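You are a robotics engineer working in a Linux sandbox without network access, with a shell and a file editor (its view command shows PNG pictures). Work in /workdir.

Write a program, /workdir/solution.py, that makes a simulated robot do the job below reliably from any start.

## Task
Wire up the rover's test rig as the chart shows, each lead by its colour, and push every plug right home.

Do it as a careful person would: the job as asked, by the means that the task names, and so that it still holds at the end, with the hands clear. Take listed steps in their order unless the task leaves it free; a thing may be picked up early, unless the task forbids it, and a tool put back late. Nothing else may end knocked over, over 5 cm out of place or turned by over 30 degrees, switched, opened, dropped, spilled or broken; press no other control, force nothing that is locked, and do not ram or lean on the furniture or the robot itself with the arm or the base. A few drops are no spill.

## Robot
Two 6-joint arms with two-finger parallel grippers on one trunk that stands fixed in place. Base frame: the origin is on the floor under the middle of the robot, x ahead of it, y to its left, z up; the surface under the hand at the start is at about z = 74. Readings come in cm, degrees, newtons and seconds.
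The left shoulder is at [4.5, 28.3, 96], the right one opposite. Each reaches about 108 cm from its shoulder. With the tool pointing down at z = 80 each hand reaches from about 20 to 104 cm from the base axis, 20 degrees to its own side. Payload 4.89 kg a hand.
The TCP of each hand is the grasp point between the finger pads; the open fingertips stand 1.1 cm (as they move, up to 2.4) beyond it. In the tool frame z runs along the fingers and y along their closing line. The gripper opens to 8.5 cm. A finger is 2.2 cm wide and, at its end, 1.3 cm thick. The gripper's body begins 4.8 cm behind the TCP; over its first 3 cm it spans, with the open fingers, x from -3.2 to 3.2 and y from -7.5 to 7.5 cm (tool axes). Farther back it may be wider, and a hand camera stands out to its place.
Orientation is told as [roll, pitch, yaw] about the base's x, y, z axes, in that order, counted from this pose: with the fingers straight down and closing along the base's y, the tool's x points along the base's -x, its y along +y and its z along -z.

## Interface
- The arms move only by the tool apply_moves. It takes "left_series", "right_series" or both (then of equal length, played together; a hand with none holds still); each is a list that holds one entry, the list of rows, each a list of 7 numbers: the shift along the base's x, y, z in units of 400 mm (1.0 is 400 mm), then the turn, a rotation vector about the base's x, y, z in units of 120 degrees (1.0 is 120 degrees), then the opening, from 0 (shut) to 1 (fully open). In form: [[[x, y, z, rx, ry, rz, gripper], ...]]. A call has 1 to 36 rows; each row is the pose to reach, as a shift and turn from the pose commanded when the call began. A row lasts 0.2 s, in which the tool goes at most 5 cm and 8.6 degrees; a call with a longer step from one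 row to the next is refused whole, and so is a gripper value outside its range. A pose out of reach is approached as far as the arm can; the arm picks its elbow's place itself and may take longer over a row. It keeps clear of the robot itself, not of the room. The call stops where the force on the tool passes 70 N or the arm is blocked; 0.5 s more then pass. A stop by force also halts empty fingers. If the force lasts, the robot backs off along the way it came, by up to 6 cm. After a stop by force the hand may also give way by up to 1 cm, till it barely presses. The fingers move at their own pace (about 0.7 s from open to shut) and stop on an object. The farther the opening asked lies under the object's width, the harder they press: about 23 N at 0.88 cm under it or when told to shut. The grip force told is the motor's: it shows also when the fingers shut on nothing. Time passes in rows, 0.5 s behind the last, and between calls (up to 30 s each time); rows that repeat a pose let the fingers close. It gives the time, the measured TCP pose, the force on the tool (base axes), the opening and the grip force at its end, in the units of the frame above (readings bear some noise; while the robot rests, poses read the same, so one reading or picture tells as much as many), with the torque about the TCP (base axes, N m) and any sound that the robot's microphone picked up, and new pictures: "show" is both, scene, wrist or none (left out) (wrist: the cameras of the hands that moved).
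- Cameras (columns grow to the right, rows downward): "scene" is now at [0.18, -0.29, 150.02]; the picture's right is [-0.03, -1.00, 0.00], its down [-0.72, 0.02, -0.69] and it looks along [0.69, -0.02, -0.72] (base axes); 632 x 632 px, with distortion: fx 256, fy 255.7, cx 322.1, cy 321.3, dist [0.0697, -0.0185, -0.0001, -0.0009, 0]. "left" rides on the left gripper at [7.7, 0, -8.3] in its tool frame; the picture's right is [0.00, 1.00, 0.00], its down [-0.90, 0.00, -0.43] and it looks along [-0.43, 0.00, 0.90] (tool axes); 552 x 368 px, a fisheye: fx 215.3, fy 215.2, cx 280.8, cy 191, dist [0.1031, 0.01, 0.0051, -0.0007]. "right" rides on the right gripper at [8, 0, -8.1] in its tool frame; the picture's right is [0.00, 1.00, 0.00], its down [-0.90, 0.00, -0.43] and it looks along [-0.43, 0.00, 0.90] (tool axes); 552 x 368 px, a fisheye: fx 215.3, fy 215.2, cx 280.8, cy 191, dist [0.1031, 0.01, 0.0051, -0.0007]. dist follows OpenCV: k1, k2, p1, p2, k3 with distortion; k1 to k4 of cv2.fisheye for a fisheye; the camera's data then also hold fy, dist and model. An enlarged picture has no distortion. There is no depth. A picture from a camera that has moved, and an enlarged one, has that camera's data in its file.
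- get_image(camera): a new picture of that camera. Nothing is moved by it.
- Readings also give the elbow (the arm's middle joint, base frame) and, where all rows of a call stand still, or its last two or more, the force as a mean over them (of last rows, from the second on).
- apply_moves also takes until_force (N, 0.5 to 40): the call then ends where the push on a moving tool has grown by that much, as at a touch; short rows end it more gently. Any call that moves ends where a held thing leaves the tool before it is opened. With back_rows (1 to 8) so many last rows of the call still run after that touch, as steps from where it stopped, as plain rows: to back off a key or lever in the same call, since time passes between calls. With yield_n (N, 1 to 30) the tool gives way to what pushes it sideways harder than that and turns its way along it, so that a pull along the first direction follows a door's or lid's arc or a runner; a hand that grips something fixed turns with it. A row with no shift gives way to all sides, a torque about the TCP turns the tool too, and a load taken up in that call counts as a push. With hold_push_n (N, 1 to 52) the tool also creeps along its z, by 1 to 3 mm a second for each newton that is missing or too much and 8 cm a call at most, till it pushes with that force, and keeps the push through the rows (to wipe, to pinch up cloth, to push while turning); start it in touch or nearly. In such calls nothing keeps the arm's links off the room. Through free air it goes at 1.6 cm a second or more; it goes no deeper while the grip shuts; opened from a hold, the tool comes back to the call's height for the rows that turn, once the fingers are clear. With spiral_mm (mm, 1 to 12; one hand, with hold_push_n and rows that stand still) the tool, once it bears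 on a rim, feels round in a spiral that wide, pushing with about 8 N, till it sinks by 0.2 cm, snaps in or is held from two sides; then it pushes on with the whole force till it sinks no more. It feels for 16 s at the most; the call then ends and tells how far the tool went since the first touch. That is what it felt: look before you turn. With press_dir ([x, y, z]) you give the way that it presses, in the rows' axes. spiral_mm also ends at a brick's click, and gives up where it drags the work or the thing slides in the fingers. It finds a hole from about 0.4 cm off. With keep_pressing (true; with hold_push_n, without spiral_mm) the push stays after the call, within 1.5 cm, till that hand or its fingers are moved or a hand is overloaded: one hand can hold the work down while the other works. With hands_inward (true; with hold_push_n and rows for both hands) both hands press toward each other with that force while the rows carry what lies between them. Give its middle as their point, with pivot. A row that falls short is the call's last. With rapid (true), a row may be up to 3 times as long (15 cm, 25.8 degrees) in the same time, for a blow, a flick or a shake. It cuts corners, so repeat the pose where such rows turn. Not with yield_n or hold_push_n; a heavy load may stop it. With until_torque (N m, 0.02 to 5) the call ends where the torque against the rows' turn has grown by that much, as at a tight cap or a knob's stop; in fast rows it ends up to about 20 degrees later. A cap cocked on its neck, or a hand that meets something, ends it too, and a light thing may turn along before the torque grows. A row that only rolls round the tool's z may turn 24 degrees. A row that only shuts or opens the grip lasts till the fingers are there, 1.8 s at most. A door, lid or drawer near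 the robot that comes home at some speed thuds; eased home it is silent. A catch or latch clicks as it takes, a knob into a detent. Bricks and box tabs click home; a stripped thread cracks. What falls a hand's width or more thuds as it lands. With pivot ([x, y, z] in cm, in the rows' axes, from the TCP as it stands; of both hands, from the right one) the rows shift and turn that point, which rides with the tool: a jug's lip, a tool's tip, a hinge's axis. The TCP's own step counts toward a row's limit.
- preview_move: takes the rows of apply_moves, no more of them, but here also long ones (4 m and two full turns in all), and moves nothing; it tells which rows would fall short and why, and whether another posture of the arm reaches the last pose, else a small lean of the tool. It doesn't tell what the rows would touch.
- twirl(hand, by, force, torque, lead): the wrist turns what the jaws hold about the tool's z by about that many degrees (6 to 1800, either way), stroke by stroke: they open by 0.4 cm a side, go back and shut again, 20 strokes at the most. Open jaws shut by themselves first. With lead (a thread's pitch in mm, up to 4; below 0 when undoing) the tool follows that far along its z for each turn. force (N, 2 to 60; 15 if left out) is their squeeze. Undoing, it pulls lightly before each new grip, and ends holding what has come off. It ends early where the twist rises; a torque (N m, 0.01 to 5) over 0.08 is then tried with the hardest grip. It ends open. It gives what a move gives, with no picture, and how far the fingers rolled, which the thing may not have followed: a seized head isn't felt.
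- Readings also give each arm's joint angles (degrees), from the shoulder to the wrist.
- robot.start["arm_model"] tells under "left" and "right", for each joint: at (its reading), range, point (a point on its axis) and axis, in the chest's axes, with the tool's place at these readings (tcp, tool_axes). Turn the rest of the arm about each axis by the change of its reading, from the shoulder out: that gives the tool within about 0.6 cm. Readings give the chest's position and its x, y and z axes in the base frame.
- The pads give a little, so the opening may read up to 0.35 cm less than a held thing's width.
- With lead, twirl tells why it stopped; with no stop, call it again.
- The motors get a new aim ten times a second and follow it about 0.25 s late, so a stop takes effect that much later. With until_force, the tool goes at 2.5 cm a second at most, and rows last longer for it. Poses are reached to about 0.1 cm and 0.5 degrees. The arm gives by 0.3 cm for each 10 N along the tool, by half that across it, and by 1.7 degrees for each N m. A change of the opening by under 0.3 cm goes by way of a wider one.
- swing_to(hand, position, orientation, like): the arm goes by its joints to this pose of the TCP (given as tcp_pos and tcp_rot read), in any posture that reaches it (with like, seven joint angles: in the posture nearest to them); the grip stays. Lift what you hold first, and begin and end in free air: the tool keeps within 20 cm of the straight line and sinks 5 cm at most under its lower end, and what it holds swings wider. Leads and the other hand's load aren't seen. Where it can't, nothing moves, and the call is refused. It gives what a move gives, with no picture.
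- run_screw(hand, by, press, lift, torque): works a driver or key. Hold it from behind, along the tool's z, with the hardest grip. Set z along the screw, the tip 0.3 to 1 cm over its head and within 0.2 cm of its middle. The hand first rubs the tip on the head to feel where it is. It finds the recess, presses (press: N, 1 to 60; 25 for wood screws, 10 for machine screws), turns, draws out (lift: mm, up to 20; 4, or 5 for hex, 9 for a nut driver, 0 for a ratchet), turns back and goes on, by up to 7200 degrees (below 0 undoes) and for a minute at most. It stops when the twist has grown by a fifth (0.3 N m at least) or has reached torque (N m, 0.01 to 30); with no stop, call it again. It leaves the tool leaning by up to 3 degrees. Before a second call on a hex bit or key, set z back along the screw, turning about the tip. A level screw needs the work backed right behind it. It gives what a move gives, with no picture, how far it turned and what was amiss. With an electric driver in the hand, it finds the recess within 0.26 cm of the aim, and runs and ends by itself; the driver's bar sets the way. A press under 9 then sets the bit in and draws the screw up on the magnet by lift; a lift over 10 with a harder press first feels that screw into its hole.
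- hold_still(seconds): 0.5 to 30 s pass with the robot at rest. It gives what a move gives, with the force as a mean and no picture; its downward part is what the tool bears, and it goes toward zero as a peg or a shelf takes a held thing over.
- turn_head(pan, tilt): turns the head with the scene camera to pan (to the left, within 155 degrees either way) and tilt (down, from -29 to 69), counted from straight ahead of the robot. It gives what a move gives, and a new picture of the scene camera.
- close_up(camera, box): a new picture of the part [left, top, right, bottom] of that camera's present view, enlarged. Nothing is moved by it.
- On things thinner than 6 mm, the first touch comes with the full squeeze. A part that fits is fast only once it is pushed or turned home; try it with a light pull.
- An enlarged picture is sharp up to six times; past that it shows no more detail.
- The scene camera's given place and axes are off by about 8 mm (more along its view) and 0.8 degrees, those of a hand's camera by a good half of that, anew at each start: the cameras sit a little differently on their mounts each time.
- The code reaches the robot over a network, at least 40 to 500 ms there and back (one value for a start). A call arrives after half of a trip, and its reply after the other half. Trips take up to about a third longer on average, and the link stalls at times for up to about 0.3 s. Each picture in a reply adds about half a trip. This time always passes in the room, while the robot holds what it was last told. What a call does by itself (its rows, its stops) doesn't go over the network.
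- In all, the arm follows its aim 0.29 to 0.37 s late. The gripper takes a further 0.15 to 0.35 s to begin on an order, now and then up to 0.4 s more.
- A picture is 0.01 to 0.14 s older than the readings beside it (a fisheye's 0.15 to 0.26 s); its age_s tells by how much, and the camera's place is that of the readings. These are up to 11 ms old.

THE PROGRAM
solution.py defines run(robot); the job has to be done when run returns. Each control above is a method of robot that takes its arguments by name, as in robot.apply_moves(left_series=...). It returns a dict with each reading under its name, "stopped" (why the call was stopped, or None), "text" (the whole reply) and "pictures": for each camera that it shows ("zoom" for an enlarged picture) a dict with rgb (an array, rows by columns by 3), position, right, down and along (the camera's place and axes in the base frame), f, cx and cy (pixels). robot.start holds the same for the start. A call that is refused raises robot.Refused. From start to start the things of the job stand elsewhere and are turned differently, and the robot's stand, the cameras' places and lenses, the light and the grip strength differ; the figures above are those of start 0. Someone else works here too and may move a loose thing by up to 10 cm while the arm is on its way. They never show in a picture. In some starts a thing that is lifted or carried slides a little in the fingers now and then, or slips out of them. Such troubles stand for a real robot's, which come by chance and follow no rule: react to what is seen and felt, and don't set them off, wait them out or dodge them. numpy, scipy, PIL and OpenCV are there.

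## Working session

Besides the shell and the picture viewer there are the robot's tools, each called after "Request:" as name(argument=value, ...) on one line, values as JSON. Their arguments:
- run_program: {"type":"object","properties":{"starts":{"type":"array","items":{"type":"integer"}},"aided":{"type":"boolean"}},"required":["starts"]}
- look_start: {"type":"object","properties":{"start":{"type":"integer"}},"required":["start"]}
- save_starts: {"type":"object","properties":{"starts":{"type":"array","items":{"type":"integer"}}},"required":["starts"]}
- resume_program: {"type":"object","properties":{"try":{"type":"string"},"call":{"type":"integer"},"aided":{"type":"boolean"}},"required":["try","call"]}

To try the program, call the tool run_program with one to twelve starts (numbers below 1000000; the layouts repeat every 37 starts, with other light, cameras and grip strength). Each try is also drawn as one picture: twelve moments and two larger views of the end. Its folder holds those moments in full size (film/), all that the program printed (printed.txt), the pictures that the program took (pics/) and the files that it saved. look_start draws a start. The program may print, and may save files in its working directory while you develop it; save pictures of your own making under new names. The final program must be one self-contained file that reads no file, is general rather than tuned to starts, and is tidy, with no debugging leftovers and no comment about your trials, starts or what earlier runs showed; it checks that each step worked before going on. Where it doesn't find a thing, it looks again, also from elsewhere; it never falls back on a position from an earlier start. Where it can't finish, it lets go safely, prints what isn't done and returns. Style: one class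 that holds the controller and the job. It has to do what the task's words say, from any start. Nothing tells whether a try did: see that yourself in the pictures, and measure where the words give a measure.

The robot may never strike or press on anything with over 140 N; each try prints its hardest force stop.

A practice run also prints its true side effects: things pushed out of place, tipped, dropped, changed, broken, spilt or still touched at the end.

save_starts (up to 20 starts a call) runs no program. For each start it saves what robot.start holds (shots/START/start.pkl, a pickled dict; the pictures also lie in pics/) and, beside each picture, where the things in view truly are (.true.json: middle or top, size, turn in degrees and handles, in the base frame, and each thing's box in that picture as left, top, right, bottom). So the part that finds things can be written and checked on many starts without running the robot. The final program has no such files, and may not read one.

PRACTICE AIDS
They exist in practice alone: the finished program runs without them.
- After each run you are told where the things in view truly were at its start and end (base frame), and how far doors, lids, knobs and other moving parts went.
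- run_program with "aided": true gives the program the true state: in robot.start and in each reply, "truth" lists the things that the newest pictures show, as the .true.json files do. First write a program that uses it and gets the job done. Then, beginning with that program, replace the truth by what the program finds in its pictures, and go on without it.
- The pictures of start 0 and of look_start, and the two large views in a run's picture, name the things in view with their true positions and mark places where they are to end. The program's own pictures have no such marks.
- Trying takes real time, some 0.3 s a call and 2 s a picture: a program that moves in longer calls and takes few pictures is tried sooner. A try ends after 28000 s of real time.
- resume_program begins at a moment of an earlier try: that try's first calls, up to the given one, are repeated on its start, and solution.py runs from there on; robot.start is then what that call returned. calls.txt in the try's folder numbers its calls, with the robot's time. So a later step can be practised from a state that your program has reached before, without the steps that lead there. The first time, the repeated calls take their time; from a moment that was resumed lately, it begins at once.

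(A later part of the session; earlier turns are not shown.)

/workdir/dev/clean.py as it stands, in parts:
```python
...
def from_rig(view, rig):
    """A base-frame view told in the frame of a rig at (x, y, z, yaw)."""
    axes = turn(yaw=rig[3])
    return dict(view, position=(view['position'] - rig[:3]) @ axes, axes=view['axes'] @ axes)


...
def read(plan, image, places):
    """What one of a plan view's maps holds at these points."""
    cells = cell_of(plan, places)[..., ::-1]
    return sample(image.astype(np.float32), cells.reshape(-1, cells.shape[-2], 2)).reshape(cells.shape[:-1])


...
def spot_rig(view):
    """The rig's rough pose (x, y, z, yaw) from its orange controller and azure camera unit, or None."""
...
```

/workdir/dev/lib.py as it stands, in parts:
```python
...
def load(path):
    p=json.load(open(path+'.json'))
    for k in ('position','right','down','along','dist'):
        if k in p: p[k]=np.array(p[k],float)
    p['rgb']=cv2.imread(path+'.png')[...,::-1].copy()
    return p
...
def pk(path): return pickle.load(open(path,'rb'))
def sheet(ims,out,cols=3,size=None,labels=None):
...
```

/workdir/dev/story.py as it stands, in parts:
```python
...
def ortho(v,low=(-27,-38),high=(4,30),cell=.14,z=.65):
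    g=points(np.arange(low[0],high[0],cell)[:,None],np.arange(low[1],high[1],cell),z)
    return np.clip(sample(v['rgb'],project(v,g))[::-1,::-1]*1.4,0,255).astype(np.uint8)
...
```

```bash
cd /workdir; sed -n 420,1000p dev/job.py; cat dev/dbg.py
```

```text
        if 1.05 < self.gap(hand) <= 1.55:
            self.topple(hand, plug, socket, lean)
            return False
        if self.holds(hand) and (direct is None or facing(plug['yaw']) != plug['yaw']):
            yaw = 0 if facing(plug['yaw']) == plug['yaw'] else np.copysign(80, plug['yaw'])
            self.lay_down(hand, self.free_spot(plug, yaw, socket, hand, lean), turn(yaw=yaw - plug['yaw']) @ axes, place[2])
            return False
        held = ((plug['place'] - place) @ axes * [1, 0, 1], tool_axes(0, lean).T)
        held = self.holds(hand) and self.refit(hand, colour, held, self.look_at_grip(hand))
        if not held:
            self.let_go(hand)
            return False
        if self.insert(hand, socket, held):
            return True
        if self.holds(hand):
            here = dict(plug, place=self.pose(hand)[0] * [1, 1, 0] + BODY * UP)
            self.lay_down(hand, self.free_spot(here, 0, socket, hand, lean), tool_axes(0, lean), place[2])
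        else:
            self.let_go(hand)
        return False

    def insert(self, hand, socket, held):
        """Carry the held plug to its socket and push it home. If that fails, the plug stays clear of the socket."""
        colour, target = LEAD[socket], mouth(socket)
        before = lambda gap: target - (BODY[0] + TIP[colour] + gap) * AHEAD - held[1].T @ held[0]
        if not self.travel(hand, before(1.6), held[1].T, height=6.7, step=0.5, until_force=6):
            return False
        for attempt in range(4):
            self.settle(hand, before(1.6), held[1].T)
            view = self.look_at_grip(hand)
            held = self.holds(hand) and self.refit(hand, colour, held, view)
            if not held or not -0.2 < held[1][0, 2] < 0.45:
                return False
            seen = find_socket(view, socket, 0.45)
            if seen is not None:
                target = mouth(socket) + (seen - mouth(socket)) * [0, 1, 0.5]
            gap = 0.4 if attempt else 0.3
            self.move(hand, before(gap), axes=held[1].T, step=0.5, until_force=8)
            if not self.settle(hand, before(gap), held[1].T):
                return False
            self.heard = ''
            if attempt:
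                ahead = turn(yaw=self.rig[3]) @ AHEAD
                self.move(hand, rest=2, hold_push_n=17, spiral_mm=5, press_dir=ahead.tolist())
            else:
                self.move(hand, before(-TIP[colour] - 0.5), step=0.15, until_force=16)
            place, axes = self.pose(hand)
            depth = (place + axes @ (held[0] + held[1][:, 0] * (BODY[0] + TIP[colour])))[0]
            if 'snap' in self.heard or depth > 0.55:
                self.press_home(hand)
                return True
            self.shift(hand, -AHEAD, step=0.3)
            self.move(hand, before(1.6), axes=held[1].T, step=0.5)
        return False

    def press_home(self, hand):
        """Push the held plug against its stop, take the load off it and let go."""
        self.shift(hand, 1.2 * AHEAD, step=0.1, until_force=max(4, 20 + min(self.force(hand)[0], 0)))
        for _ in range(2):
            if np.linalg.norm(self.force(hand)) > 3:
                self.shift(hand, self.force(hand) * [0.015, 0.015, 0.025], rest=1)
        self.let_go(hand)

    # Checking

    def inspect(self, socket):
        """Look at a plug in its socket and push it again unless it is plainly home. Tell whether it is in."""
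        colour, seat = LEAD[socket], mouth(socket) - BODY * AHEAD
        hand, lean = self.choose_hand((seat, 0))
        self.take_hand(hand)
        for _ in range(3):
            self.travel(hand, seat + [-1, 0, 8.5], tool_axes(0, lean), height=11, gap=OPEN, step=4.5, rest=2)
            view = self.look(hand, seat + points([2.5, -6, 0, 0], [0, 0, 3.5, -3.5], 0))
            grey = self.grey.get(hand, self.table['grey'])
            fit = fit_plug(view, colour, grey, seat, np.eye(3), [0.4, 0.15, 0.06, 0, 3, 3])
            if fit['fit'] < 0.4:
                break
            if (fit['place'] + BODY[0] * fit['axes'][:, 0])[0] > -0.2:
                return True
            if self.pinch(hand, fit['place'] - 0.2 * AHEAD, 0, lean, SOCKET_Z - 0.5):
                self.press_home(hand)
        self.seated.discard(socket)
        return False

    def wire(self):
        for _ in range(50):
            if len(self.seated) == len(SOCKETS) and all([self.inspect(socket) for socket in SOCKETS]):
                return
            self.survey()
            for colour, sockets in CHART.items():
                if sum(plug['colour'] == colour and plug['score'] > 0.6 for plug in self.loose) > len(self.empty(colour)):
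                    for socket in self.seated.intersection(sockets):
                        self.inspect(socket)
            if not self.pair_up():
                for colour in filter(self.empty, CHART):
                    self.search(colour)
            pairs = {socket: plug for socket, plug in self.pair_up().items() if self.failures[socket] < 12}
            if not pairs:
                return
            socket = self.next_socket(pairs)
            if self.fetch(socket, pairs[socket]):
                self.seated.add(socket)
            else:
                self.failures[socket] += 1

    def do_job(self):
        try:
            self.take_hand(None)
            if self.find_rig():
                self.wire()
            else:
                print('The rig was not found.')
        except self.robot.Refused as refusal:
            print('A move was refused:', refusal)
        for hand in SIDE:
            if self.grip[hand] == 0:
                self.shift(hand, (2.6 - self.pose(hand)[0][2]) * UP, step=0.4, until_force=3)
                self.let_go(hand)
            self.park(hand)
        missing = [f'{LEAD[socket]} lead in {socket}' for socket in SOCKETS if socket not in self.seated]
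        print('Not done: ' + ', '.join(missing) if missing else 'All ten plugs are home.')


def run(robot):
    Wiring(robot).do_job()


import pickle, sys, traceback
np.set_printoptions(precision=2,suppress=True,linewidth=250)
LOG=open('log.txt','w',buffering=1)
def fmt(a):
    if isinstance(a,dict):
        if 'tint' in a or 'rgb' in a: return '<pic>'
        if 'yaw' in a: return '%s%s y%.0f s%.2f'%(a['colour'][0],a['place'][:2],a['yaw'],a['score'])
        if 'fit' in a: return 'fit%.2f %s'%(a['fit'],a['change'])
        return '{'+' '.join('%s:%s'%(k,fmt(v)) for k,v in a.items())+'}'
    if isinstance(a,(tuple,list)): return '('+' '.join(map(fmt,a))+')'
    if isinstance(a,np.ndarray) and a.shape==(3,3): return 'R%s'%Rotation.from_matrix(a if a[2,2]>0 else a@DOWNWARD).as_euler('xyz',degrees=True).round(1)
    if isinstance(a,float): return '%.2f'%a
    return str(a)
class Spy:
    def __init__(s,robot,w): s.r=robot; s.w=w; s.start=robot.start; s.Refused=robot.Refused; s.calls=0
    def __getattr__(s,name):
        def call(**k):
            r=getattr(s.r,name)(**k); s.calls+=1
            if r.get('truth'): s.w.tr=r['truth']
            heard=[l for l in r['text'].split('\n') if l.startswith('heard')]
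            if name=='apply_moves':
                h='left' if 'left_series' in k else 'right'; s.w.state.update(r)
                opts={a:b for a,b in k.items() if 'series' not in a and a!='press_dir'}
                if r['stopped'] or heard or 'spiral_mm' in k or k.get('until_force',0)>9:
                    s.w.log('     mv',h[0],opts,s.w.pose(h),'F',s.w.force(h),'gap',s.w.gap(h),str(r['stopped'])[:110],*heard)
            return r
        return call
class Dbg(Wiring):
    n=0; tr=None
    def __init__(s,robot): Wiring.__init__(s,Spy(robot,s))
    def log(s,*a): print('%4.0f c%d'%(s.state['time_s'],s.robot.calls),*map(fmt,a),file=LOG)
    def true_plugs(s):
        out=[]
        for t in s.tr or []:
            if t['name'].endswith(' plug'):
                c=t['name'].split()[0]; y=t.get('yaw',0)+90
                out.append(dict(colour=c,yaw=y-s.rig[3],score=t.get('tilt',0),place=s.in_rig(np.array(t['centre'])+turn(yaw=y)[:,0]*(0.5-TIP[c]/2))))
        return out
    def near(s,c,p):
        T=[t for t in s.true_plugs() if t['colour']==c]
        if not T: return ''
        t=min(T,key=lambda t:np.linalg.norm(t['place']-p))
        return 'err%s tyaw%.0f tilt%.0f'%(p-t['place'],t['yaw'],t['score'])
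    def look(s,camera,places):
        v=Wiring.look(s,camera,places); s.n+=1
        f=sys._getframe(1); tag=f.f_code.co_name
        if tag=='look_at_grip': tag=f.f_back.f_code.co_name
        d=dict(v,camera=camera,plugs=s.true_plugs(),tcp={h:s.pose(h) for h in SIDE},seated=set(s.seated),rig=s.rig,grey=dict(s.grey),rgb=cv2.imencode('.png',v['rgb'])[1])
        pickle.dump(d,open('%03d_%s.pkl'%(s.n,tag),'wb')); s.log('   pic',s.n,tag)
        return v
    def sight(s,camera,*a):
        r=Wiring.sight(s,camera,*a)
        if camera=='scene' or not r: s.log('sight',camera,r,len(s.sightings[-1][2]) if r else 0,s.rig,s.mount)
        return r
    def survey(s):
        Wiring.survey(s)
        e=[min([np.linalg.norm((t['place']-p['place'])[:2]) for t in s.true_plugs() if t['colour']==p['colour']],default=-1) for p in s.loose]
        s.log('survey',len(s.seated),s.loose,np.array(e).round(1))
    def hover(s,hand,lean,plug):
        r=Wiring.hover(s,hand,lean,plug)
        if r: s.log('  hover',hand,lean,r[0],s.near(plug['colour'],r[0]['place']),{c:l for c,l in cables_at(r[1],r[0]).items() if l.max()>.1},'hem',s.hemmed_in(r[0]))
        else: s.log('  hover lost')
        return r
    def refit(s,hand,colour,held,view):
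        r=Wiring.refit(s,hand,colour,held,view); p,A=s.pose(hand)
        s.log('  refit',r,s.near(colour,p+A@r[0]) if r else '')
        return r
def _wrap(name,pre):
    def f(s,*a,**k):
        if pre: s.log(name.upper(),*a)
        r=getattr(Wiring,name)(s,*a,**k)
        s.log('  '+name,*([] if pre else a),'->',r,*([s.gap(a[0]),s.pose(a[0])[0]] if name in('pinch','press_home') else []))
        return r
    setattr(Dbg,name,f)
for n in ('fetch','tow','lay_down','topple','search','inspect'): _wrap(n,1)
for n in ('pinch','free_spot','press_home'): _wrap(n,0)
def _wrapf(name):
    g=globals()[name]
    def f(*a,**k):
        r=g(*a,**k)
        if sys._getframe(1).f_code.co_name!='find_sockets' and W[0].table is not None: W[0].log('     '+name,r if name=='fit_plug' or r is None else r-mouth(a[1]))
        return r
    globals()[name]=f
W=[None]
_wrapf('fit_plug'); _wrapf('find_socket')
def run(robot):
    W[0]=w=Dbg(robot)
    try: w.do_job()
    except Exception: w.log(traceback.format_exc()); print(traceback.format_exc()[-600:]); return
    w.look('scene',points([0,0,-26,-26],[34,-42,34,-42],0))
    w.log('END',w.failures,[(t['colour'][0],t['place'],round(t['yaw']),t['score']) for t in w.true_plugs()])
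    print('t=%.0f'%w.state['time_s'],{k:v for k,v in w.failures.items() if v})
```

```bash
cd /workdir; cat dev/brief.sh; cat dev/story.py; cat dev/tl.py; cat dev/moves.py; cat dev/tilts.py; ls runs/011_start13 | head -20; ls shots
```

```text
#!/bin/bash
# brief.sh run_dir  : compact story
grep -v "pic \|fit_plug\|press_home\|fetch ->\|find_socket\|until_force:[0-9]*\.[0-9]\|-> None$" /workdir/runs/$1/log.txt | sed -e 's/survey \([0-9]*\) .*/survey \1/' -e 's/stopped in row \([0-9]*\) ([a-z]* hand):/STOP\1/' -e 's/the force on the tool changed by as much as was asked; the comm[a-z ]*/force/' -e 's/<pic>//' -e 's/  */ /g' | cut -c1-${2:-200}
exec(open('/workdir/dev/tl.py').read())
import glob
def ortho(v,low=(-27,-38),high=(4,30),cell=.14,z=.65):
    g=points(np.arange(low[0],high[0],cell)[:,None],np.arange(low[1],high[1],cell),z)
    return np.clip(sample(v['rgb'],project(v,g))[::-1,::-1]*1.4,0,255).astype(np.uint8)
if __name__=='__main__':
    F=sorted(glob.glob('/workdir/runs/%s/*_survey.pkl'%sys.argv[1]))+glob.glob('/workdir/runs/%s/*_run.pkl'%sys.argv[1])
    F=eval('F[%s]'%sys.argv[2]) if len(sys.argv)>2 else F
    sheet([ortho(lv(f)) for f in F],'/workdir/dev/o.png',cols=4,labels=[f.split('/')[-1][:3] for f in F])
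import sys; sys.path.insert(0,'/workdir/dev')
from lib import pk,lv,files,sheet
exec(open('/workdir/dev/head.py').read()); exec(open('/workdir/dev/see.py').read())
np.set_printoptions(precision=2,suppress=True,linewidth=200)
def old(f):
    v=lv(f); rig=v['rig']-[0,0,2.9,0]; w=from_rig(v,rig); R=turn(yaw=rig[3])
    w['plugs']=[]
    for t in v['truth'] or []:
        if t['name'].endswith(' plug'):
            c=t['name'].split()[0]; y=t['yaw']+90
            w['plugs'].append(dict(colour=c,yaw=y-rig[3],place=(np.array(t['centre'])+turn(yaw=y)[:,0]*(0.5-TIP[c]/2)-rig[:3])@R,t=t))
    w['tcp']={h:((p-rig[:3])@R,R.T@A) for h,(p,A) in v['tcp'].items()}
    return w
RGB={'white':(255,255,255),'blue':(60,110,255),'yellow':(255,230,0),'green':(0,220,60),'red':(255,40,40)}
def tintim(plan): return np.clip(sum(plan['tint'][c][...,None]*np.array(RGB[c]) for c in RGB),0,255).astype(np.uint8)
def drawplug(im,plan,p,col=(255,0,255),k=1):
    R=turn(yaw=p['yaw']); q=cell_of(plan,p['place']+np.array([[-1.5,-.9,.65],[1.5,-.9,.65],[2.3,0,.65],[1.5,.9,.65],[-1.5,.9,.65]])@R.T)
    cv2.polylines(im,[np.int32(np.round(((q[:,::-1]+.5)*k-.5)*16))],True,col,1,cv2.LINE_AA,4)
def drawfit(v,p,col=(255,0,255),gain=1.5):
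    im=np.clip(v['rgb']*gain,0,255).astype(np.uint8); e=plug_edges(); A=p['axes']
    core=p['place']+e[:,:3]@A.T; n=np.cross(e[:,3:6]@A.T,core-v['position']); n*=(np.sign((n*(e[:,6:9]@A.T)).sum(-1))/np.linalg.norm(n,axis=-1))[:,None]
    for q in project(v,core+n*e[:,9:]): cv2.circle(im,tuple(np.int32(q*16)),24,col,-1,cv2.LINE_AA,4)
    return im
exec(open('/workdir/dev/tl.py').read())
import glob,re,pickle
D=[]
for d in sorted(sum([glob.glob('/workdir/runs/%s*'%r) for r in sys.argv[1:]],[])):
    F=sorted(glob.glob(d+'/*_survey.pkl'))+glob.glob(d+'/*_run.pkl')
    V=[pk(f) for f in F]
    for a,b,fa,fb in zip(V,V[1:],F,F[1:]):
        new=b['seated']-a['seated']
        if len(new)!=1 or len(a['plugs'])!=10 or len(b['plugs'])!=10: continue
        s=new.pop(); c=LEAD[s]; first=not (a['seated']&set(CHART[c]))
        A=[p for p in a['plugs'] if p['colour']==c]; B=[p for p in b['plugs'] if p['colour']==c]
        k=int(np.argmin([np.linalg.norm(p['place']-mouth(s)) for p in B]))
        foreign=[(p['colour'][0],(q['place']-p['place'])[:2].round(1)) for p,q in zip(a['plugs'],b['plugs']) if p['colour']!=c and np.linalg.norm(q['place']-p['place'])>1]
        D.append(dict(s=s,first=first,a=A[k],pa=A[1-k],pb=B[1-k],fa=fa,fb=fb))
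        if first: print(d[-7:],'%-11s'%s,'from',A[k]['place'][:2].round(1),'y%4.0f'%A[k]['yaw'],'by',(B[k]['place']-A[k]['place'])[:2].round(1),'partner rel',(A[1-k]['place']-A[k]['place'])[:2].round(1),'moved',(B[1-k]['place']-A[1-k]['place'])[:2].round(1),'%4.0f'%(B[1-k]['yaw']-A[1-k]['yaw']),*['%s%s'%f for f in foreign])
        elif foreign: print(d[-7:],s,'second',*['%s%s'%f for f in foreign])
pickle.dump(D,open('/workdir/dev/moves.pkl','wb'))
exec(open('/workdir/dev/tl.py').read())
import glob,re
for d in sorted(glob.glob('/workdir/runs/%s*'%sys.argv[1])):
    last={}; out=[]
    log=open(d+'/log.txt').read().split('\n'); act={}; cur=''
    for l in log:
        m=re.search(r'(FETCH|INSPECT) ([A-Z0-9]+( V)?( unit)?)',l)
        if m: cur=m.group(1)[0]+':'+m.group(2)
        if ' TOW ' in l: cur+='+tow'
        m=re.search(r'pic (\d+)',l)
        if m: act[int(m.group(1))]=cur
        if 'survey ' in l and 'pic' not in l: pass
    for f in sorted(glob.glob(d+'/[0-9]*.pkl')):
        v=pk(f); n=int(f.split('/')[-1][:3])
        for s in v['seated']:
            T=[t for t in v['plugs'] if t['colour']==LEAD[s] and np.linalg.norm(t['place']-mouth(s)+1.5*AHEAD)<1.2]
            if not T: continue
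            t=T[0]; st=np.array([t['score']-90,t['yaw'],10*(t['place'][0]+1.5)])
            if np.abs(st-last.get(s,0)).max()>=2.4: out.append('  %s tilt%d yaw%.0f x%.1f at pic %d (%s)'%(s,*st[:2],st[2]/10,n,act.get(n))); last[s]=st
    print(d.split('/')[-1]); print('\n'.join(out))
001_survey.pkl
002_hover.pkl
003_fetch.pkl
004_insert.pkl
005_survey.pkl
006_hover.pkl
007_fetch.pkl
008_insert.pkl
009_survey.pkl
010_hover.pkl
011_fetch.pkl
012_insert.pkl
013_survey.pkl
014_hover.pkl
015_fetch.pkl
016_insert.pkl
017_survey.pkl
018_hover.pkl
019_fetch.pkl
020_insert.pkl
0
1
10
11
12
13
14
15
16
17
18
19
2
3
4
5
6
7
8
9
```

```bash
cd /workdir; python3 dev/story.py runs/011_start13 0:12; 
```

```text
Traceback (most recent call last):
  File "/workdir/dev/story.py", line 9, in <module>
    sheet([ortho(lv(f)) for f in F],'/workdir/dev/o.png',cols=4,labels=[f.split('/')[-1][:3] for f in F])
    ~~~~~^^^^^^^^^^^^^^^^^^^^^^^^^^^^^^^^^^^^^^^^^^^^^^^^^^^^^^^^^^^^^^^^^^^^^^^^^^^^^^^^^^^^^^^^^^^^^^^^
  File "/workdir/dev/lib.py", line 40, in sheet
    H=max(t.shape[0] for t in T); W=max(t.shape[1] for t in T)
ValueError: max() iterable argument is empty
```

```bash
cd /workdir; cat dev/lib.py; python3 dev/story.py 011_start13 0:12; dev/brief.sh 011_start13 170 | head -90
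```

```text
import numpy as np, cv2, json
def load(path):
    p=json.load(open(path+'.json'))
    for k in ('position','right','down','along','dist'):
        if k in p: p[k]=np.array(p[k],float)
    p['rgb']=cv2.imread(path+'.png')[...,::-1].copy()
    return p
def Rc(p):
    R=np.array([p['right'],p['down'],p['along']]); U,_,V=np.linalg.svd(R); return U@V
def rays(p,uv):
    uv=np.atleast_2d(np.array(uv,float))
    K=np.array([[p['f'],0,p['cx']],[0,p.get('fy',p['f']),p['cy']],[0,0,1]])
    if p.get('model')=='fisheye': n=cv2.fisheye.undistortPoints(uv[None],K,p['dist'])[0]
    elif 'dist' in p: n=cv2.undistortPoints(uv[None],K,p['dist'])[:,0]
    else: n=(uv-[p['cx'],p['cy']])/p['f']
    d=np.c_[n,np.ones(len(n))]@Rc(p); return d/np.linalg.norm(d,axis=1)[:,None]
def onplane(p,uv,val,ax=2):
    d=rays(p,uv); t=(val-p['position'][ax])/d[:,ax]; return p['position']+d*t[:,None]
def proj(p,X):
    X=np.atleast_2d(X); c=(X-p['position'])@Rc(p).T
    x,y=c[:,0]/c[:,2],c[:,1]/c[:,2]
    if p.get('model')=='fisheye':
        r=np.hypot(c[:,0],c[:,1])+1e-12; th=np.arctan2(r,c[:,2]); k=p['dist']
        td=th*(1+k[0]*th**2+k[1]*th**4+k[2]*th**6+k[3]*th**8); x,y=c[:,0]/r*td,c[:,1]/r*td
    elif 'dist' in p:
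        k=p['dist']; r2=x*x+y*y; s=1+k[0]*r2+k[1]*r2**2+k[4]*r2**3
        x,y=x*s+2*k[2]*x*y+k[3]*(r2+2*x*x), y*s+k[2]*(r2+2*y*y)+2*k[3]*x*y
    return np.c_[x*p['f']+p['cx'],y*p.get('fy',p['f'])+p['cy']]
import pickle
def pk(path): return pickle.load(open(path,'rb'))
def sheet(ims,out,cols=3,size=None,labels=None):
    T=[]
    for i,im in enumerate(ims):
        im=np.ascontiguousarray(im)
        if im.ndim==2: im=np.dstack([im]*3)
        if size: im=cv2.resize(im,size,interpolation=cv2.INTER_AREA)
        else: im=im.copy()
        cv2.putText(im,str(labels[i] if labels else i),(5,18),0,.55,(255,255,0),2)
        T.append(im)
    H=max(t.shape[0] for t in T); W=max(t.shape[1] for t in T)
    T=[cv2.copyMakeBorder(t,0,H-t.shape[0],0,W-t.shape[1],0) for t in T]
    while len(T)%cols: T.append(np.zeros_like(T[0]))
    cv2.imwrite(out,np.vstack([np.hstack(T[i:i+cols]) for i in range(0,len(T),cols)])[...,::-1])
import glob,os
def lv(f):
    d=pk(f); d['rgb']=cv2.imdecode(d['rgb'],1); return d
def files(run,pat): return sorted(glob.glob(f'/workdir/runs/{run}*/*{pat}*.pkl'))
 50 c30 sight scene True 10 [84.51 1.48 73.96 -0.17] {left:[-0.18 0.21 0.29 0.19 -0.37 -0.11] right:[-0.26 0.48 -0.64 -0.21 -0.24 -0.28] scene:[ 0.91 0. 0.71 0.13 -0.5 0.
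 50 c31 survey 0
 50 c31 FETCH 12 V unit r[ -6.5 -28.62] y-15 s0.81
 57 c33 hover right 0 r[ -6.49 -28.6 ] y-13 s0.90 err[ 0.14 -0.11 0.01] tyaw-13 tilt90 {} hem False
 67 c39 pinch right [ -6.61 -28.58 0.65] -13.03 0 0.14 -> True 1.78 [ -6.55 -28.65 2.48]
 67 c40 refit ([-0.03 -0.06 1.83] R[0. 0. 0.]) err[ 0.09 -0.12 -0.09] tyaw-13 tilt90
 76 c45 refit ([-0.04 -0.05 1.83] R[ 0. 0. -0.]) err[ 0.2 -0.07 -0.04] tyaw0 tilt90
 85 c50 mv r {until_force:16} ([ -1.34 -30.49 4.63] R[0.3 0.5 0.4]) F [-10.79 -2.73 -1.1 ] gap 1.78 None heard: snap
 94 c56 survey 1
 94 c56 FETCH DRIVER unit g[-7.25 -6.25] y-6 s0.79
 100 c58 hover right 0 g[-7.52 -6.25] y-5 s0.90 err[ 0.02 -0.06 0.01] tyaw-5 tilt90 {} hem False
 110 c64 pinch right [-7.64 -6.24 0.65] -5.25 0 0.14 -> True 1.79 [-7.75 -6.26 2.61]
 110 c65 refit ([-0.24 -0.02 1.96] R[0. 0. 0.]) err[ 0.14 -0.01 -0.09] tyaw-5 tilt90
 125 c71 refit ([-0.26 -0.04 1.96] R[-0. 0. -0.]) err[ 0.16 -0.09 -0.01] tyaw0 tilt90
 135 c76 mv r {until_force:16} ([ -1.59 -22.45 4.79] R[-0.2 0.7 -0.3]) F [-12.7 0.26 0.4 ] gap 1.79 None heard: snap
 144 c82 survey 2
 144 c82 FETCH DRIVE g[-6.38 -0.62] y33 s0.76
 150 c84 hover right 0 g[-6.64 -0.83] y30 s0.89 err[0.1 0.04 0.01] tyaw31 tilt90 {} hem False
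 160 c90 pinch right [-6.74 -0.89 0.65] 30.38 0 0.14 -> True 1.81 [-6.68 -0.83 2.56]
 160 c91 refit ([-0.03 -0. 1.91] R[0. 0. 0.]) err[ 0.09 0.05 -0.09] tyaw30 tilt90
 169 c96 refit ([-0.04 -0.05 1.91] R[-0. 0. -0.]) err[ 0.16 -0.04 -0.05] tyaw0 tilt90
 179 c101 mv r {until_force:16} ([-1.41 -3.73 4.7 ] R[-0.4 0.8 -0.1]) F [-15.69 -2.55 1. ] gap 1.81 None heard: snap
 189 c107 survey 3
 189 c107 FETCH GPS unit w[-8.62 12. ] y-9 s0.76
 194 c109 hover left 0 w[-8.8 11.85] y-7 s0.79 err[ 0.1 -0.04 0.01] tyaw-7 tilt90 {} hem False
 204 c115 pinch left [-8.92 11.87 0.65] -7.09 0 0.14 -> True 1.80 [-8.97 11.9 2.61]
 204 c116 refit ([-0.21 -0.04 1.96] R[0. 0. 0.]) err[ 0.13 -0.06 -0.09] tyaw-7 tilt90
 216 c121 refit ([-0.24 -0. 1.96] R[ 0. 0. -0.]) err[ 0.22 0.03 -0.11] tyaw0 tilt90
 225 c126 mv l {until_force:16} ([-1.59 22.5 4.76] R[ 0.1 0.9 -0. ]) F [-15.41 2.25 0.5 ] gap 1.80 None heard: snap
 234 c132 survey 4
 234 c132 FETCH CAMERA unit b[-18.5 13.62] y9 s0.88
 239 c134 hover left 0 b[-18.7 13.48] y10 s0.92 err[0.1 0.01 0.01] tyaw10 tilt90 {} hem False
 249 c140 pinch left [-18.82 13.46 0.65] 9.81 0 0.14 -> True 1.79 [-18.79 13.45 2.47]
 249 c141 refit ([-0.12 -0.07 1.82] R[0. 0. 0.]) err[ 0.14 -0.07 -0.09] tyaw10 tilt90
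 264 c147 refit ([-0.14 -0.06 1.82] R[ 0. 0. -0.]) err[ 0.19 -0.07 -0.07] tyaw0 tilt90
 273 c152 mv l {until_force:16} ([-1.52 14.53 4.64] R[0. 0.6 0.2]) F [-11.6 1.47 0.5 ] gap 1.79 None heard: snap
 282 c158 survey 5
 282 c158 FETCH GPS w[-6.75 3.88] y-48 s0.78
 287 c160 hover left 0 w[-7.03 3.77] y-42 s0.85 err[ 0.06 -0. -0.09] tyaw-43 tilt88 {} hem False
 297 c166 pinch left [-7.11 3.85 0.65] -42.28 0 0.14 -> True 1.79 [-7.02 3.74 2.53]
 297 c167 refit ([-0.02 0.04 1.88] R[0. 0. 0.]) err[ 0.1 -0.01 -0.09] tyaw-42 tilt89
 306 c171 refit ([-0.07 -0.02 1.88] R[-0. 0. -0.]) err[ 0.15 -0.04 -0.05] tyaw-1 tilt89
 315 c176 mv l {until_force:16} ([-1.4 7.59 4.73] R[ 0.1 0.6 -0. ]) F [-12.51 2.16 1.5 ] gap 1.79 None heard: snap
 325 c182 survey 6
 325 c182 FETCH RADIO y[ -6.5 -11.5] y15 s0.77
 330 c184 hover right 0 y[ -6.67 -11.54] y15 s0.91 err[0.15 0. 0.01] tyaw15 tilt90 {} hem False
 340 c190 pinch right [ -6.79 -11.57 0.65] 14.94 0 0.14 -> True 1.83 [ -6.78 -11.57 2.52]
 340 c191 refit ([-0.15 -0.07 1.87] R[0. 0. 0.]) err[ 0.2 -0.06 -0.09] tyaw15 tilt90
 354 c197 refit ([-0.16 -0.06 1.87] R[0. 0. 0.]) err[ 0.19 -0.02 -0.05] tyaw0 tilt90
 364 c202 mv r {until_force:16} ([-1.5 0.04 4.7 ] R[-0.2 0.7 -0.1]) F [-13.39 -2.24 0.3 ] gap 1.83 None heard: snap
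 373 c208 survey 7
 373 c208 FETCH CAM b[-6.5 6.62] y-21 s0.83
 378 c210 hover left 0 b[-6.62 6.44] y-23 s0.86 err[ 0.16 -0.04 0.01] tyaw-23 tilt90 {white:[0.02 1.75 1.95]} hem False
 378 c210 TOW left 0 b[-6.62 6.44] y-23 s0.86 CAM
 378 c210 free_spot b[-6.62 6.44] y-23 s0.86 -22.98 CAM left 0 -> [-9. 3. 0.65]
 388 c215 mv l {until_force:4} ([-15.35 10.17 2.82] R[ 0.1 0. -22.8]) F [0.1 0. 2.8] gap 1.35 STOP6 force
 389 c216 pinch left [-15.34 10.19 0.2 ] -22.98 0 0.06 -> True 0.16 [-15.37 10.17 2.85]
 391 c217 mv l {until_force:5} ([-15.99 8.95 3.31] R[ 0.3 -0.5 -22.7]) F [ 2.7 -0.29 0.6 ] gap 0.16 STOP7 force
 400 c223 survey 7
 400 c223 FETCH CAM b[-6.25 6.5 ] y-24 s0.72
 405 c225 hover left 0 b[-6.59 6.47] y-27 s0.73 err[ 0.09 -0.01 0.01] tyaw-26 tilt90 {white:[0.23 1.33 1.7 ]} hem False
 405 c225 TOW left 0 b[-6.59 6.47] y-27 s0.73 CAM
 405 c225 free_spot b[-6.59 6.47] y-27 s0.73 -26.74 CAM left 0 -> [-9. 3. 0.65]
 414 c230 mv l {until_force:4} ([-14.22 10.11 2.85] R[ -0. 0.5 -23.3]) F [-0.8 -0.4 0. ] gap 1.40 STOP7 force
 416 c231 pinch left [-14.26 10.13 0.2 ] -23.74 0 0.06 -> True 0.00 [-14.22 10.11 2.86]
 427 c238 survey 7
 427 c238 FETCH CAM b[-6.12 6.5 ] y-24 s0.71
 432 c240 hover left 0 b[-6.54 6.55] y-28 s0.72 err[ 0.05 -0.03 0.01] tyaw-27 tilt90 {white:[0.27 1.32 1.83]} hem False
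 432 c240 TOW left 0 b[-6.54 6.55] y-28 s0.72 CAM
 432 c240 free_spot b[-6.54 6.55] y-28 s0.72 -27.85 CAM left 0 -> [-9. 3. 0.65]
 439 c243 mv l {until_force:4} ([-14.18 10.24 2.83] R[ 0.1 -0.1 -21.9]) F [-1.1 -0. 2.6] gap 1.40 STOP7 force
 440 c244 pinch left [-14.18 10.26 0.2 ] -21.85 0 0.06 -> True 0.00 [-14.18 10.24 2.84]
 452 c251 survey 7
 452 c251 FETCH RADIO unit y[ -2.38 -15.88] y24 s0.75
 457 c253 hover right 0 y[ -2.63 -15.89] y25 s0.90 err[ 0.07 -0.04 -0.09] tyaw26 tilt89 {} hem True
 457 c253 TOW right 0 y[ -2.63 -15.89] y25 s0.90 RADIO unit
 457 c253 free_spot y[ -2.63 -15.89] y25 s0.90 0.00 RADIO unit right 0 -> [ -8. -14. 0.65]
 468 c259 pinch right [ -6.24 -17.6 0.5 ] 25.34 0 0.06 -> True 0.23 [ -6.13 -17.62 2.46]
 480 c266 survey 7
 480 c266 FETCH POWER r[ -5.12 -14.88] y15 s0.77
 485 c268 hover right 0 r[ -5.25 -14.84] y16 s0.91 err[0.12 0.05 0.01] tyaw16 tilt90 {yellow:[0. 0.73 1.54]} hem True
 485 c268 TOW right 0 r[ -5.25 -14.84] y16 s0.91 POWER
 485 c268 free_spot r[ -5.25 -14.84] y16 s0.91 0.00 POWER right 0 -> [-10. -10. 0.65]
 494 c273 mv r {until_force:4} ([ -9.14 -16.06 2.87] R[-0.1 -0.1 16.3]) F [-0. 0.5 1.7] gap 1.42 STOP7 force
 496 c274 pinch right [ -9.08 -15.98 0.5 ] 16.49 0 0.06 -> True 0.23 [ -9.14 -16.06 2.9 ]
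 508 c281 survey 7
 508 c281 FETCH CAM b[-6.12 6.62] y-24 s0.69
 514 c283 hover left 0 b[-6.48 6.56] y-28 s0.71 err[ 0.11 -0.02 0.01] tyaw-27 tilt90 {white:[0.49 1.29 1.55]} hem False
 522 c288 mv l {until_force:4} ([-6.5 6.74 4.28] R[ -0.1 0. -28.3]) F [-0.6 -0.6 1.3] gap 2.62 STOP6 force
 523 c289 pinch left [-6.58 6.62 0.65] -28.28 0 0.48 -> False 2.62 [-6.49 6.83 10.29]
```

View /workdir/dev/o.png

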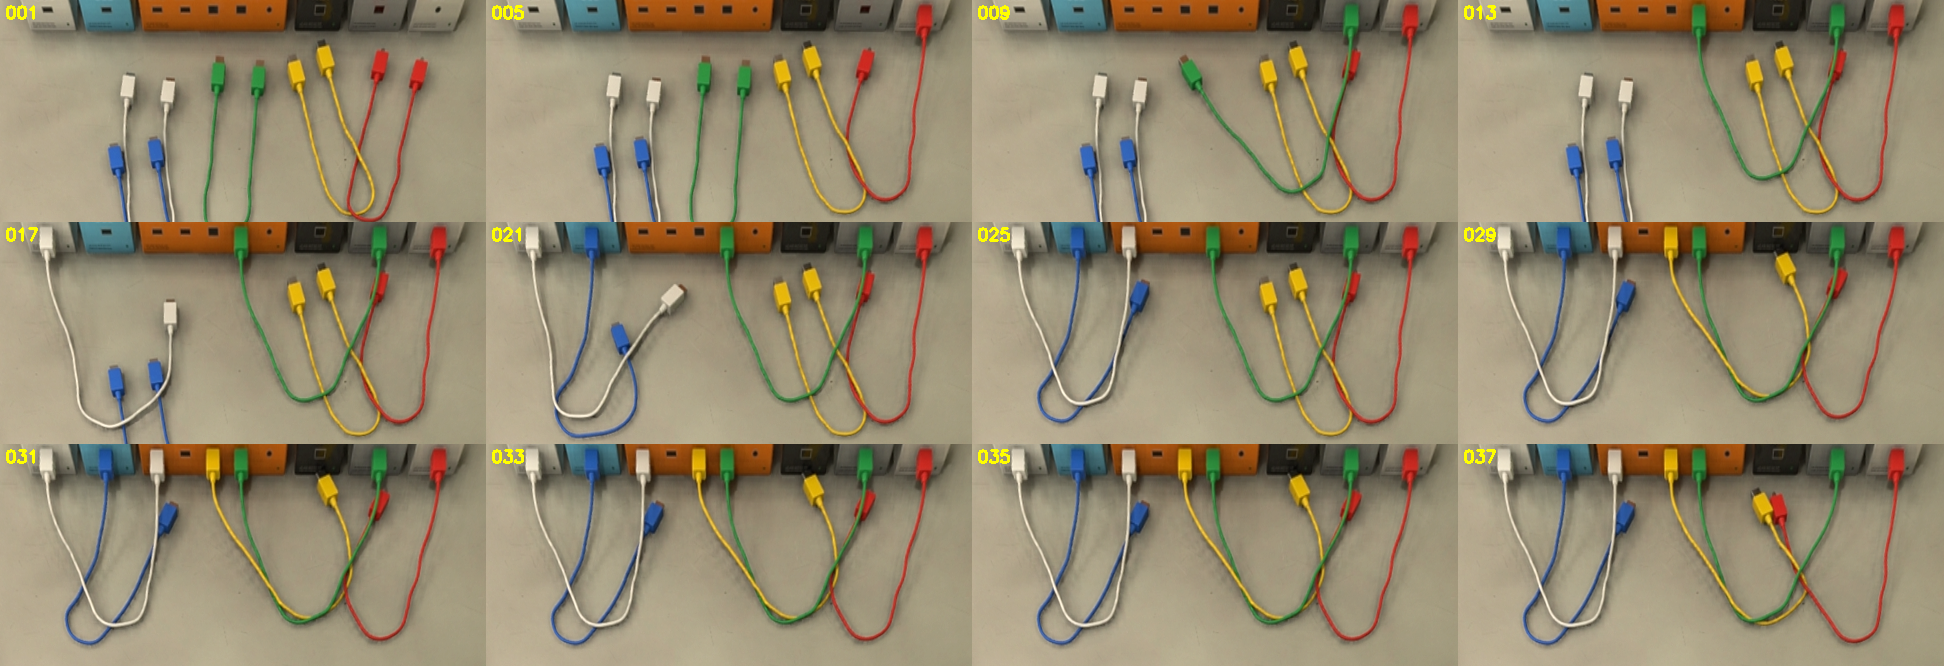

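```bash
cd /workdir; ls shots/3 shots/3/pics; python3 - <<'E'
import json
t=json.load(open('/workdir/shots/3/pics/000_scene.true.json'))
for x in (t if isinstance(t,list) else t.get('things',t)): print(x)
E
cat dev/t_spot.py
```

```text
shots/3:
pics
start.pkl

shots/3/pics:
000_left.json
000_left.png
000_left.true.json
000_right.json
000_right.png
000_right.true.json
000_scene.json
000_scene.png
000_scene.true.json
{'name': 'white lead', 'centre': [59.9, 9.5, 74.4], 'corners': [[52.2, 10.3, 74.7], [68.2, 2.8, 74.6], [70.2, 7.9, 74.7], [53.1, 14.9, 74.7]], 'top_z': 74.8, 'box': [237, 357, 274, 405]}
{'name': 'white plug', 'centre': [72.3, 7.1, 74.6], 'size': [1.8, 1.3, 4.9], 'yaw': -111.0, 'tilt': 90, 'foot_top_z': [74.0, 75.3], 'box': [258, 347, 265, 358]}
{'name': 'white plug', 'centre': [70.3, 1.9, 74.6], 'size': [1.8, 1.3, 4.9], 'yaw': -113.0, 'tilt': 90, 'foot_top_z': [74.0, 75.3], 'box': [273, 349, 280, 360]}
{'name': 'blue lead', 'centre': [59.4, 17.3, 74.4], 'corners': [[51.3, 15.2, 74.2], [69.4, 14.5, 74.6], [69.8, 19.7, 74.6], [51.6, 20.0, 74.2]], 'top_z': 74.7, 'box': [218, 361, 241, 414]}
{'name': 'blue plug', 'centre': [72.0, 19.6, 74.6], 'size': [1.8, 1.3, 4.9], 'yaw': -91.0, 'tilt': 90, 'foot_top_z': [74.0, 75.3], 'box': [222, 353, 229, 363]}
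{'name': 'blue plug', 'centre': [71.6, 14.3, 74.6], 'size': [1.8, 1.3, 4.9], 'yaw': -95.0, 'tilt': 90, 'foot_top_z': [74.0, 75.3], 'box': [238, 351, 245, 362]}
{'name': 'yellow lead', 'centre': [55.3, -21.8, 74.3], 'corners': [[47.4, -22.1, 74.2], [48.4, -26.3, 74.2], [65.7, -21.5, 74.8], [64.1, -15.6, 74.6]], 'top_z': 74.8, 'box': [327, 354, 372, 399]}
{'name': 'yellow plug', 'centre': [66.5, -15.0, 74.6], 'size': [1.8, 1.3, 5.3], 'yaw': -75.0, 'tilt': 90, 'foot_top_z': [74.0, 75.3], 'box': [320, 350, 328, 360]}
{'name': 'yellow plug', 'centre': [68.0, -20.7, 74.7], 'size': [1.8, 1.3, 5.3], 'yaw': -70.0, 'tilt': 88, 'foot_top_z': [74.0, 75.4], 'box': [334, 344, 343, 354]}
{'name': 'green lead', 'centre': [57.3, -3.2, 74.3], 'corners': [[49.4, -4.3, 74.2], [66.7, -7.9, 74.6], [67.8, -2.4, 74.6], [49.5, 0.4, 74.2]], 'top_z': 74.6, 'box': [283, 357, 305, 407]}
{'name': 'green plug', 'centre': [70.2, -2.9, 74.6], 'size': [1.8, 1.3, 5.3], 'yaw': -101.0, 'tilt': 90, 'foot_top_z': [74.0, 75.3], 'box': [287, 347, 293, 357]}
{'name': 'green plug', 'centre': [69.1, -8.4, 74.6], 'size': [1.8, 1.3, 5.3], 'yaw': -101.0, 'tilt': 90, 'foot_top_z': [74.0, 75.3], 'box': [302, 347, 307, 358]}
{'name': 'red lead', 'centre': [60.5, -26.6, 74.4], 'corners': [[53.0, -22.8, 74.6], [66.9, -34.9, 74.6], [70.3, -30.8, 74.7], [55.4, -19.7, 74.3]], 'top_z': 74.7, 'box': [344, 341, 377, 383]}
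{'name': 'red plug', 'centre': [72.2, -31.9, 74.6], 'size': [1.8, 1.3, 5.0], 'yaw': -121.0, 'tilt': 90, 'foot_top_z': [74.0, 75.3], 'box': [361, 333, 367, 342]}
{'name': 'red plug', 'centre': [68.7, -36.2, 74.6], 'size': [1.8, 1.3, 5.0], 'yaw': -126.0, 'tilt': 90, 'foot_top_z': [74.0, 75.3], 'box': [375, 338, 382, 347]}
from v1 import *
import pickle
np.set_printoptions(precision=2,suppress=True)
for s in range(20):
    class R:
        start=pickle.load(open(f'../shots/{s}/start.pkl','rb'))
        def get_image(self,camera): return self.start
    print(s,Wiring(R()).spot_rig())
```

```bash
cd /workdir/dev; cat > starts.py <<'E'
exec(open('/workdir/dev/story.py').read().split("if __name__")[0])
import pickle
ims=[]
for s in range(20):
    st=pickle.load(open(f'/workdir/shots/{s}/start.pkl','rb'))
    p=st['pictures']['scene']; u,_,v=np.linalg.svd(np.array([p['right'],p['down'],p['along']],float))
    view=dict(p,axes=u@v,position=np.array(p['position'],float))
    rig=spot_rig(view)
    ims.append(ortho(from_rig(view,rig),low=(-36,-40),high=(4,32),cell=.17))
sheet(ims,'/workdir/dev/o.png',cols=4)
E
python3 starts.py
```

```text
(no output)
```

View /workdir/dev/o.png

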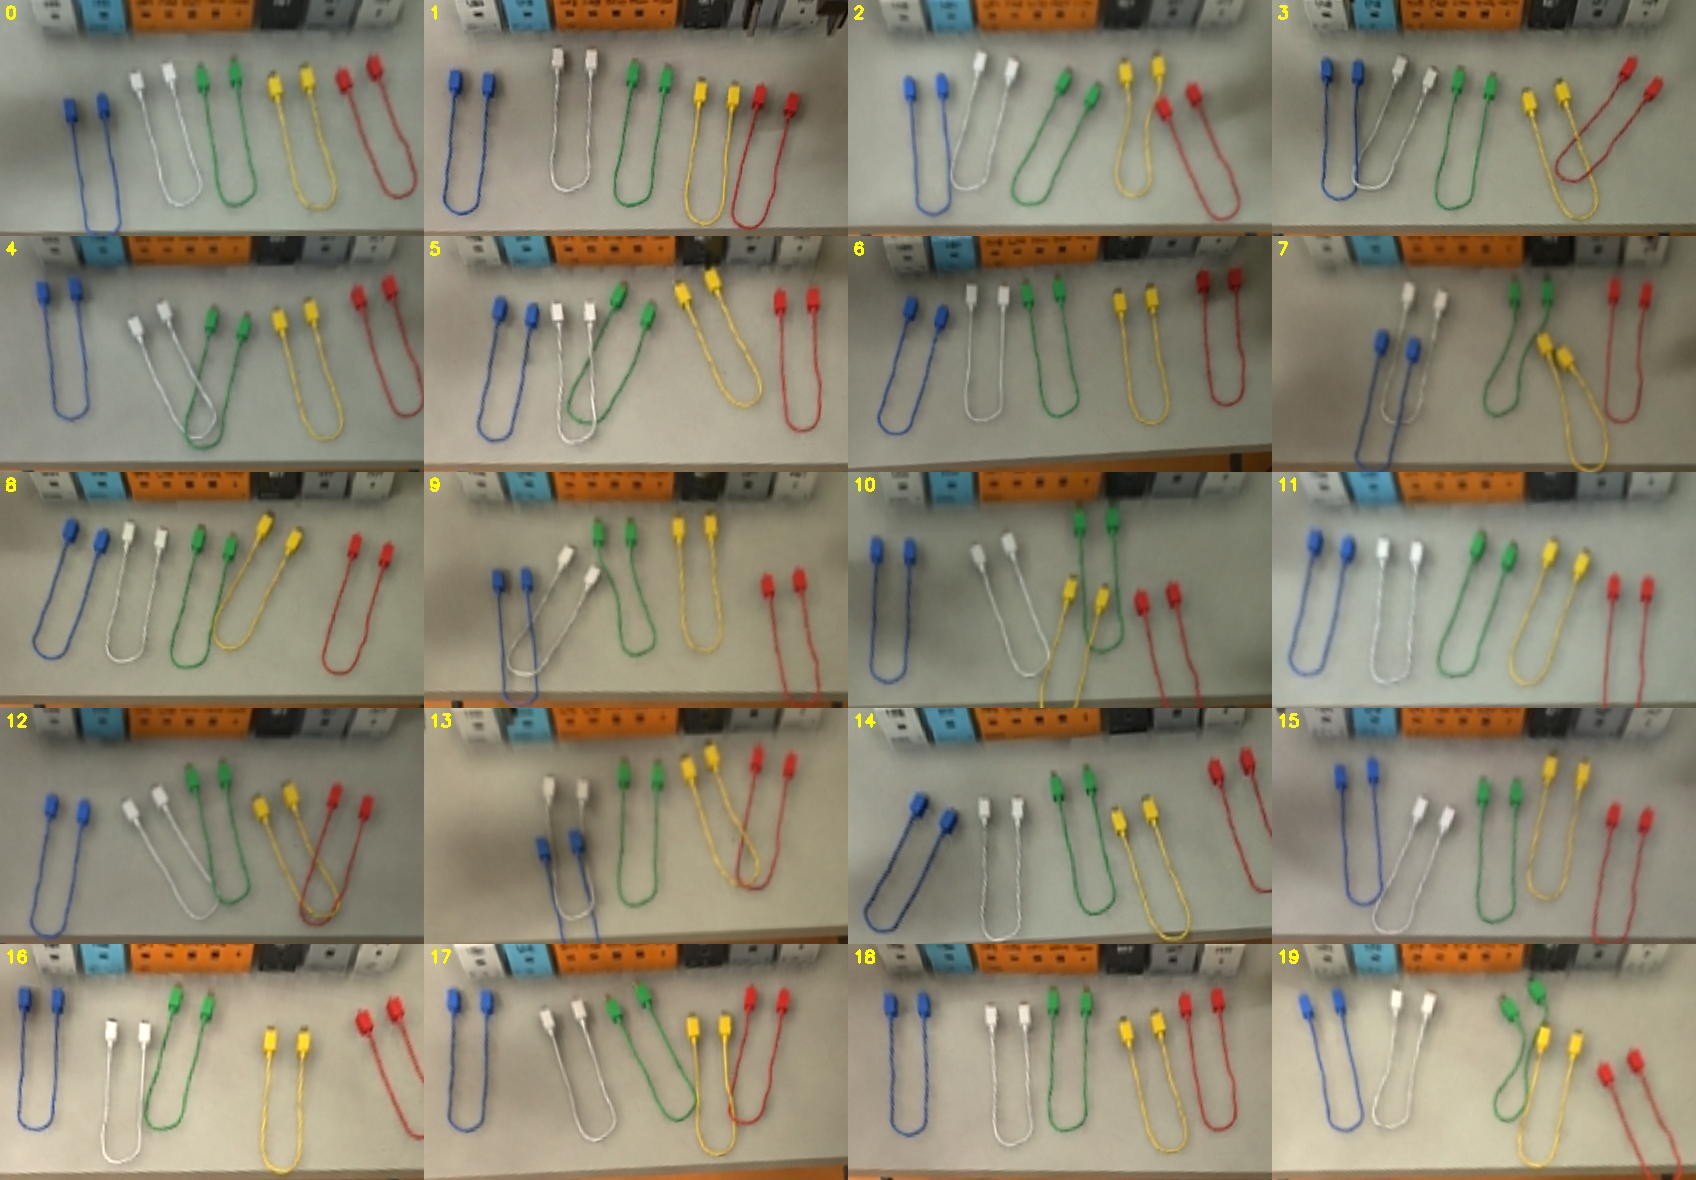

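```bash
cd /workdir/dev; cat > t6.py <<'E'
exec(open('/workdir/dev/tl.py').read())
import glob
# in-hand pictures where truth tilt is off
for f in sorted(glob.glob('/workdir/runs/01[01]*/*_insert.pkl')+glob.glob('/workdir/runs/01[01]*/*_fetch.pkl')):
    v=pk(f); h=v['camera']; p,A=v['tcp'][h]
    t=min(v['plugs'],key=lambda t:np.linalg.norm(t['place']-p-1.9*A[:,2]))
    rel=(t['place']-p)@A
    lean=np.degrees(np.arcsin(A[0,2]))
    if abs(t['score']-90)>3 or abs(rel[0])>.5 or abs(rel[2]-1.85)>.45: print(f[14:],t['colour'],rel,t['score'],'lean %.0f'%lean)
E
python3 t6.py; grep -n "pic 0*[0-9]* insert" -A4 ../runs/011_start0/log.txt | grep -B3 -A3 "tilt10" | cut -c1-200
```

```text
011_start0/020_insert.pkl white [-0.09  0.01  2.31] 107 lean 0
011_start13/049_fetch.pkl yellow [ 0.1  -0.02  1.77] 86 lean 0
011_start13/058_fetch.pkl red [ 0.13 -0.    1.97] 82 lean 0
011_start3/066_fetch.pkl red [-0.05  0.06  1.7 ] 84 lean -0
011_start7/038_fetch.pkl yellow [ 0.02 -0.04  2.32] 92 lean 7
011_start7/039_insert.pkl yellow [-0.01 -0.02  2.32] 92 lean 7
93: 266 c144    pic 20 insert
94- 266 c144      fit_plug fit0.56 [-0.06  0.01 -0.   -0.    0.    0.  ]
95- 266 c144      fit_plug fit0.76 [-0.04 -0.01 -0.36  0.   -5.93 -0.  ]
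96- 266 c144   refit ([-0.15 -0.04  2.15] R[-0.  -5.9  0. ]) err[ 0.06 -0.05  0.16] tyaw0 tilt107
97- 266 c144      find_socket [ 0.   -0.01  0.01]
--
113: 315 c169    pic 24 insert
```

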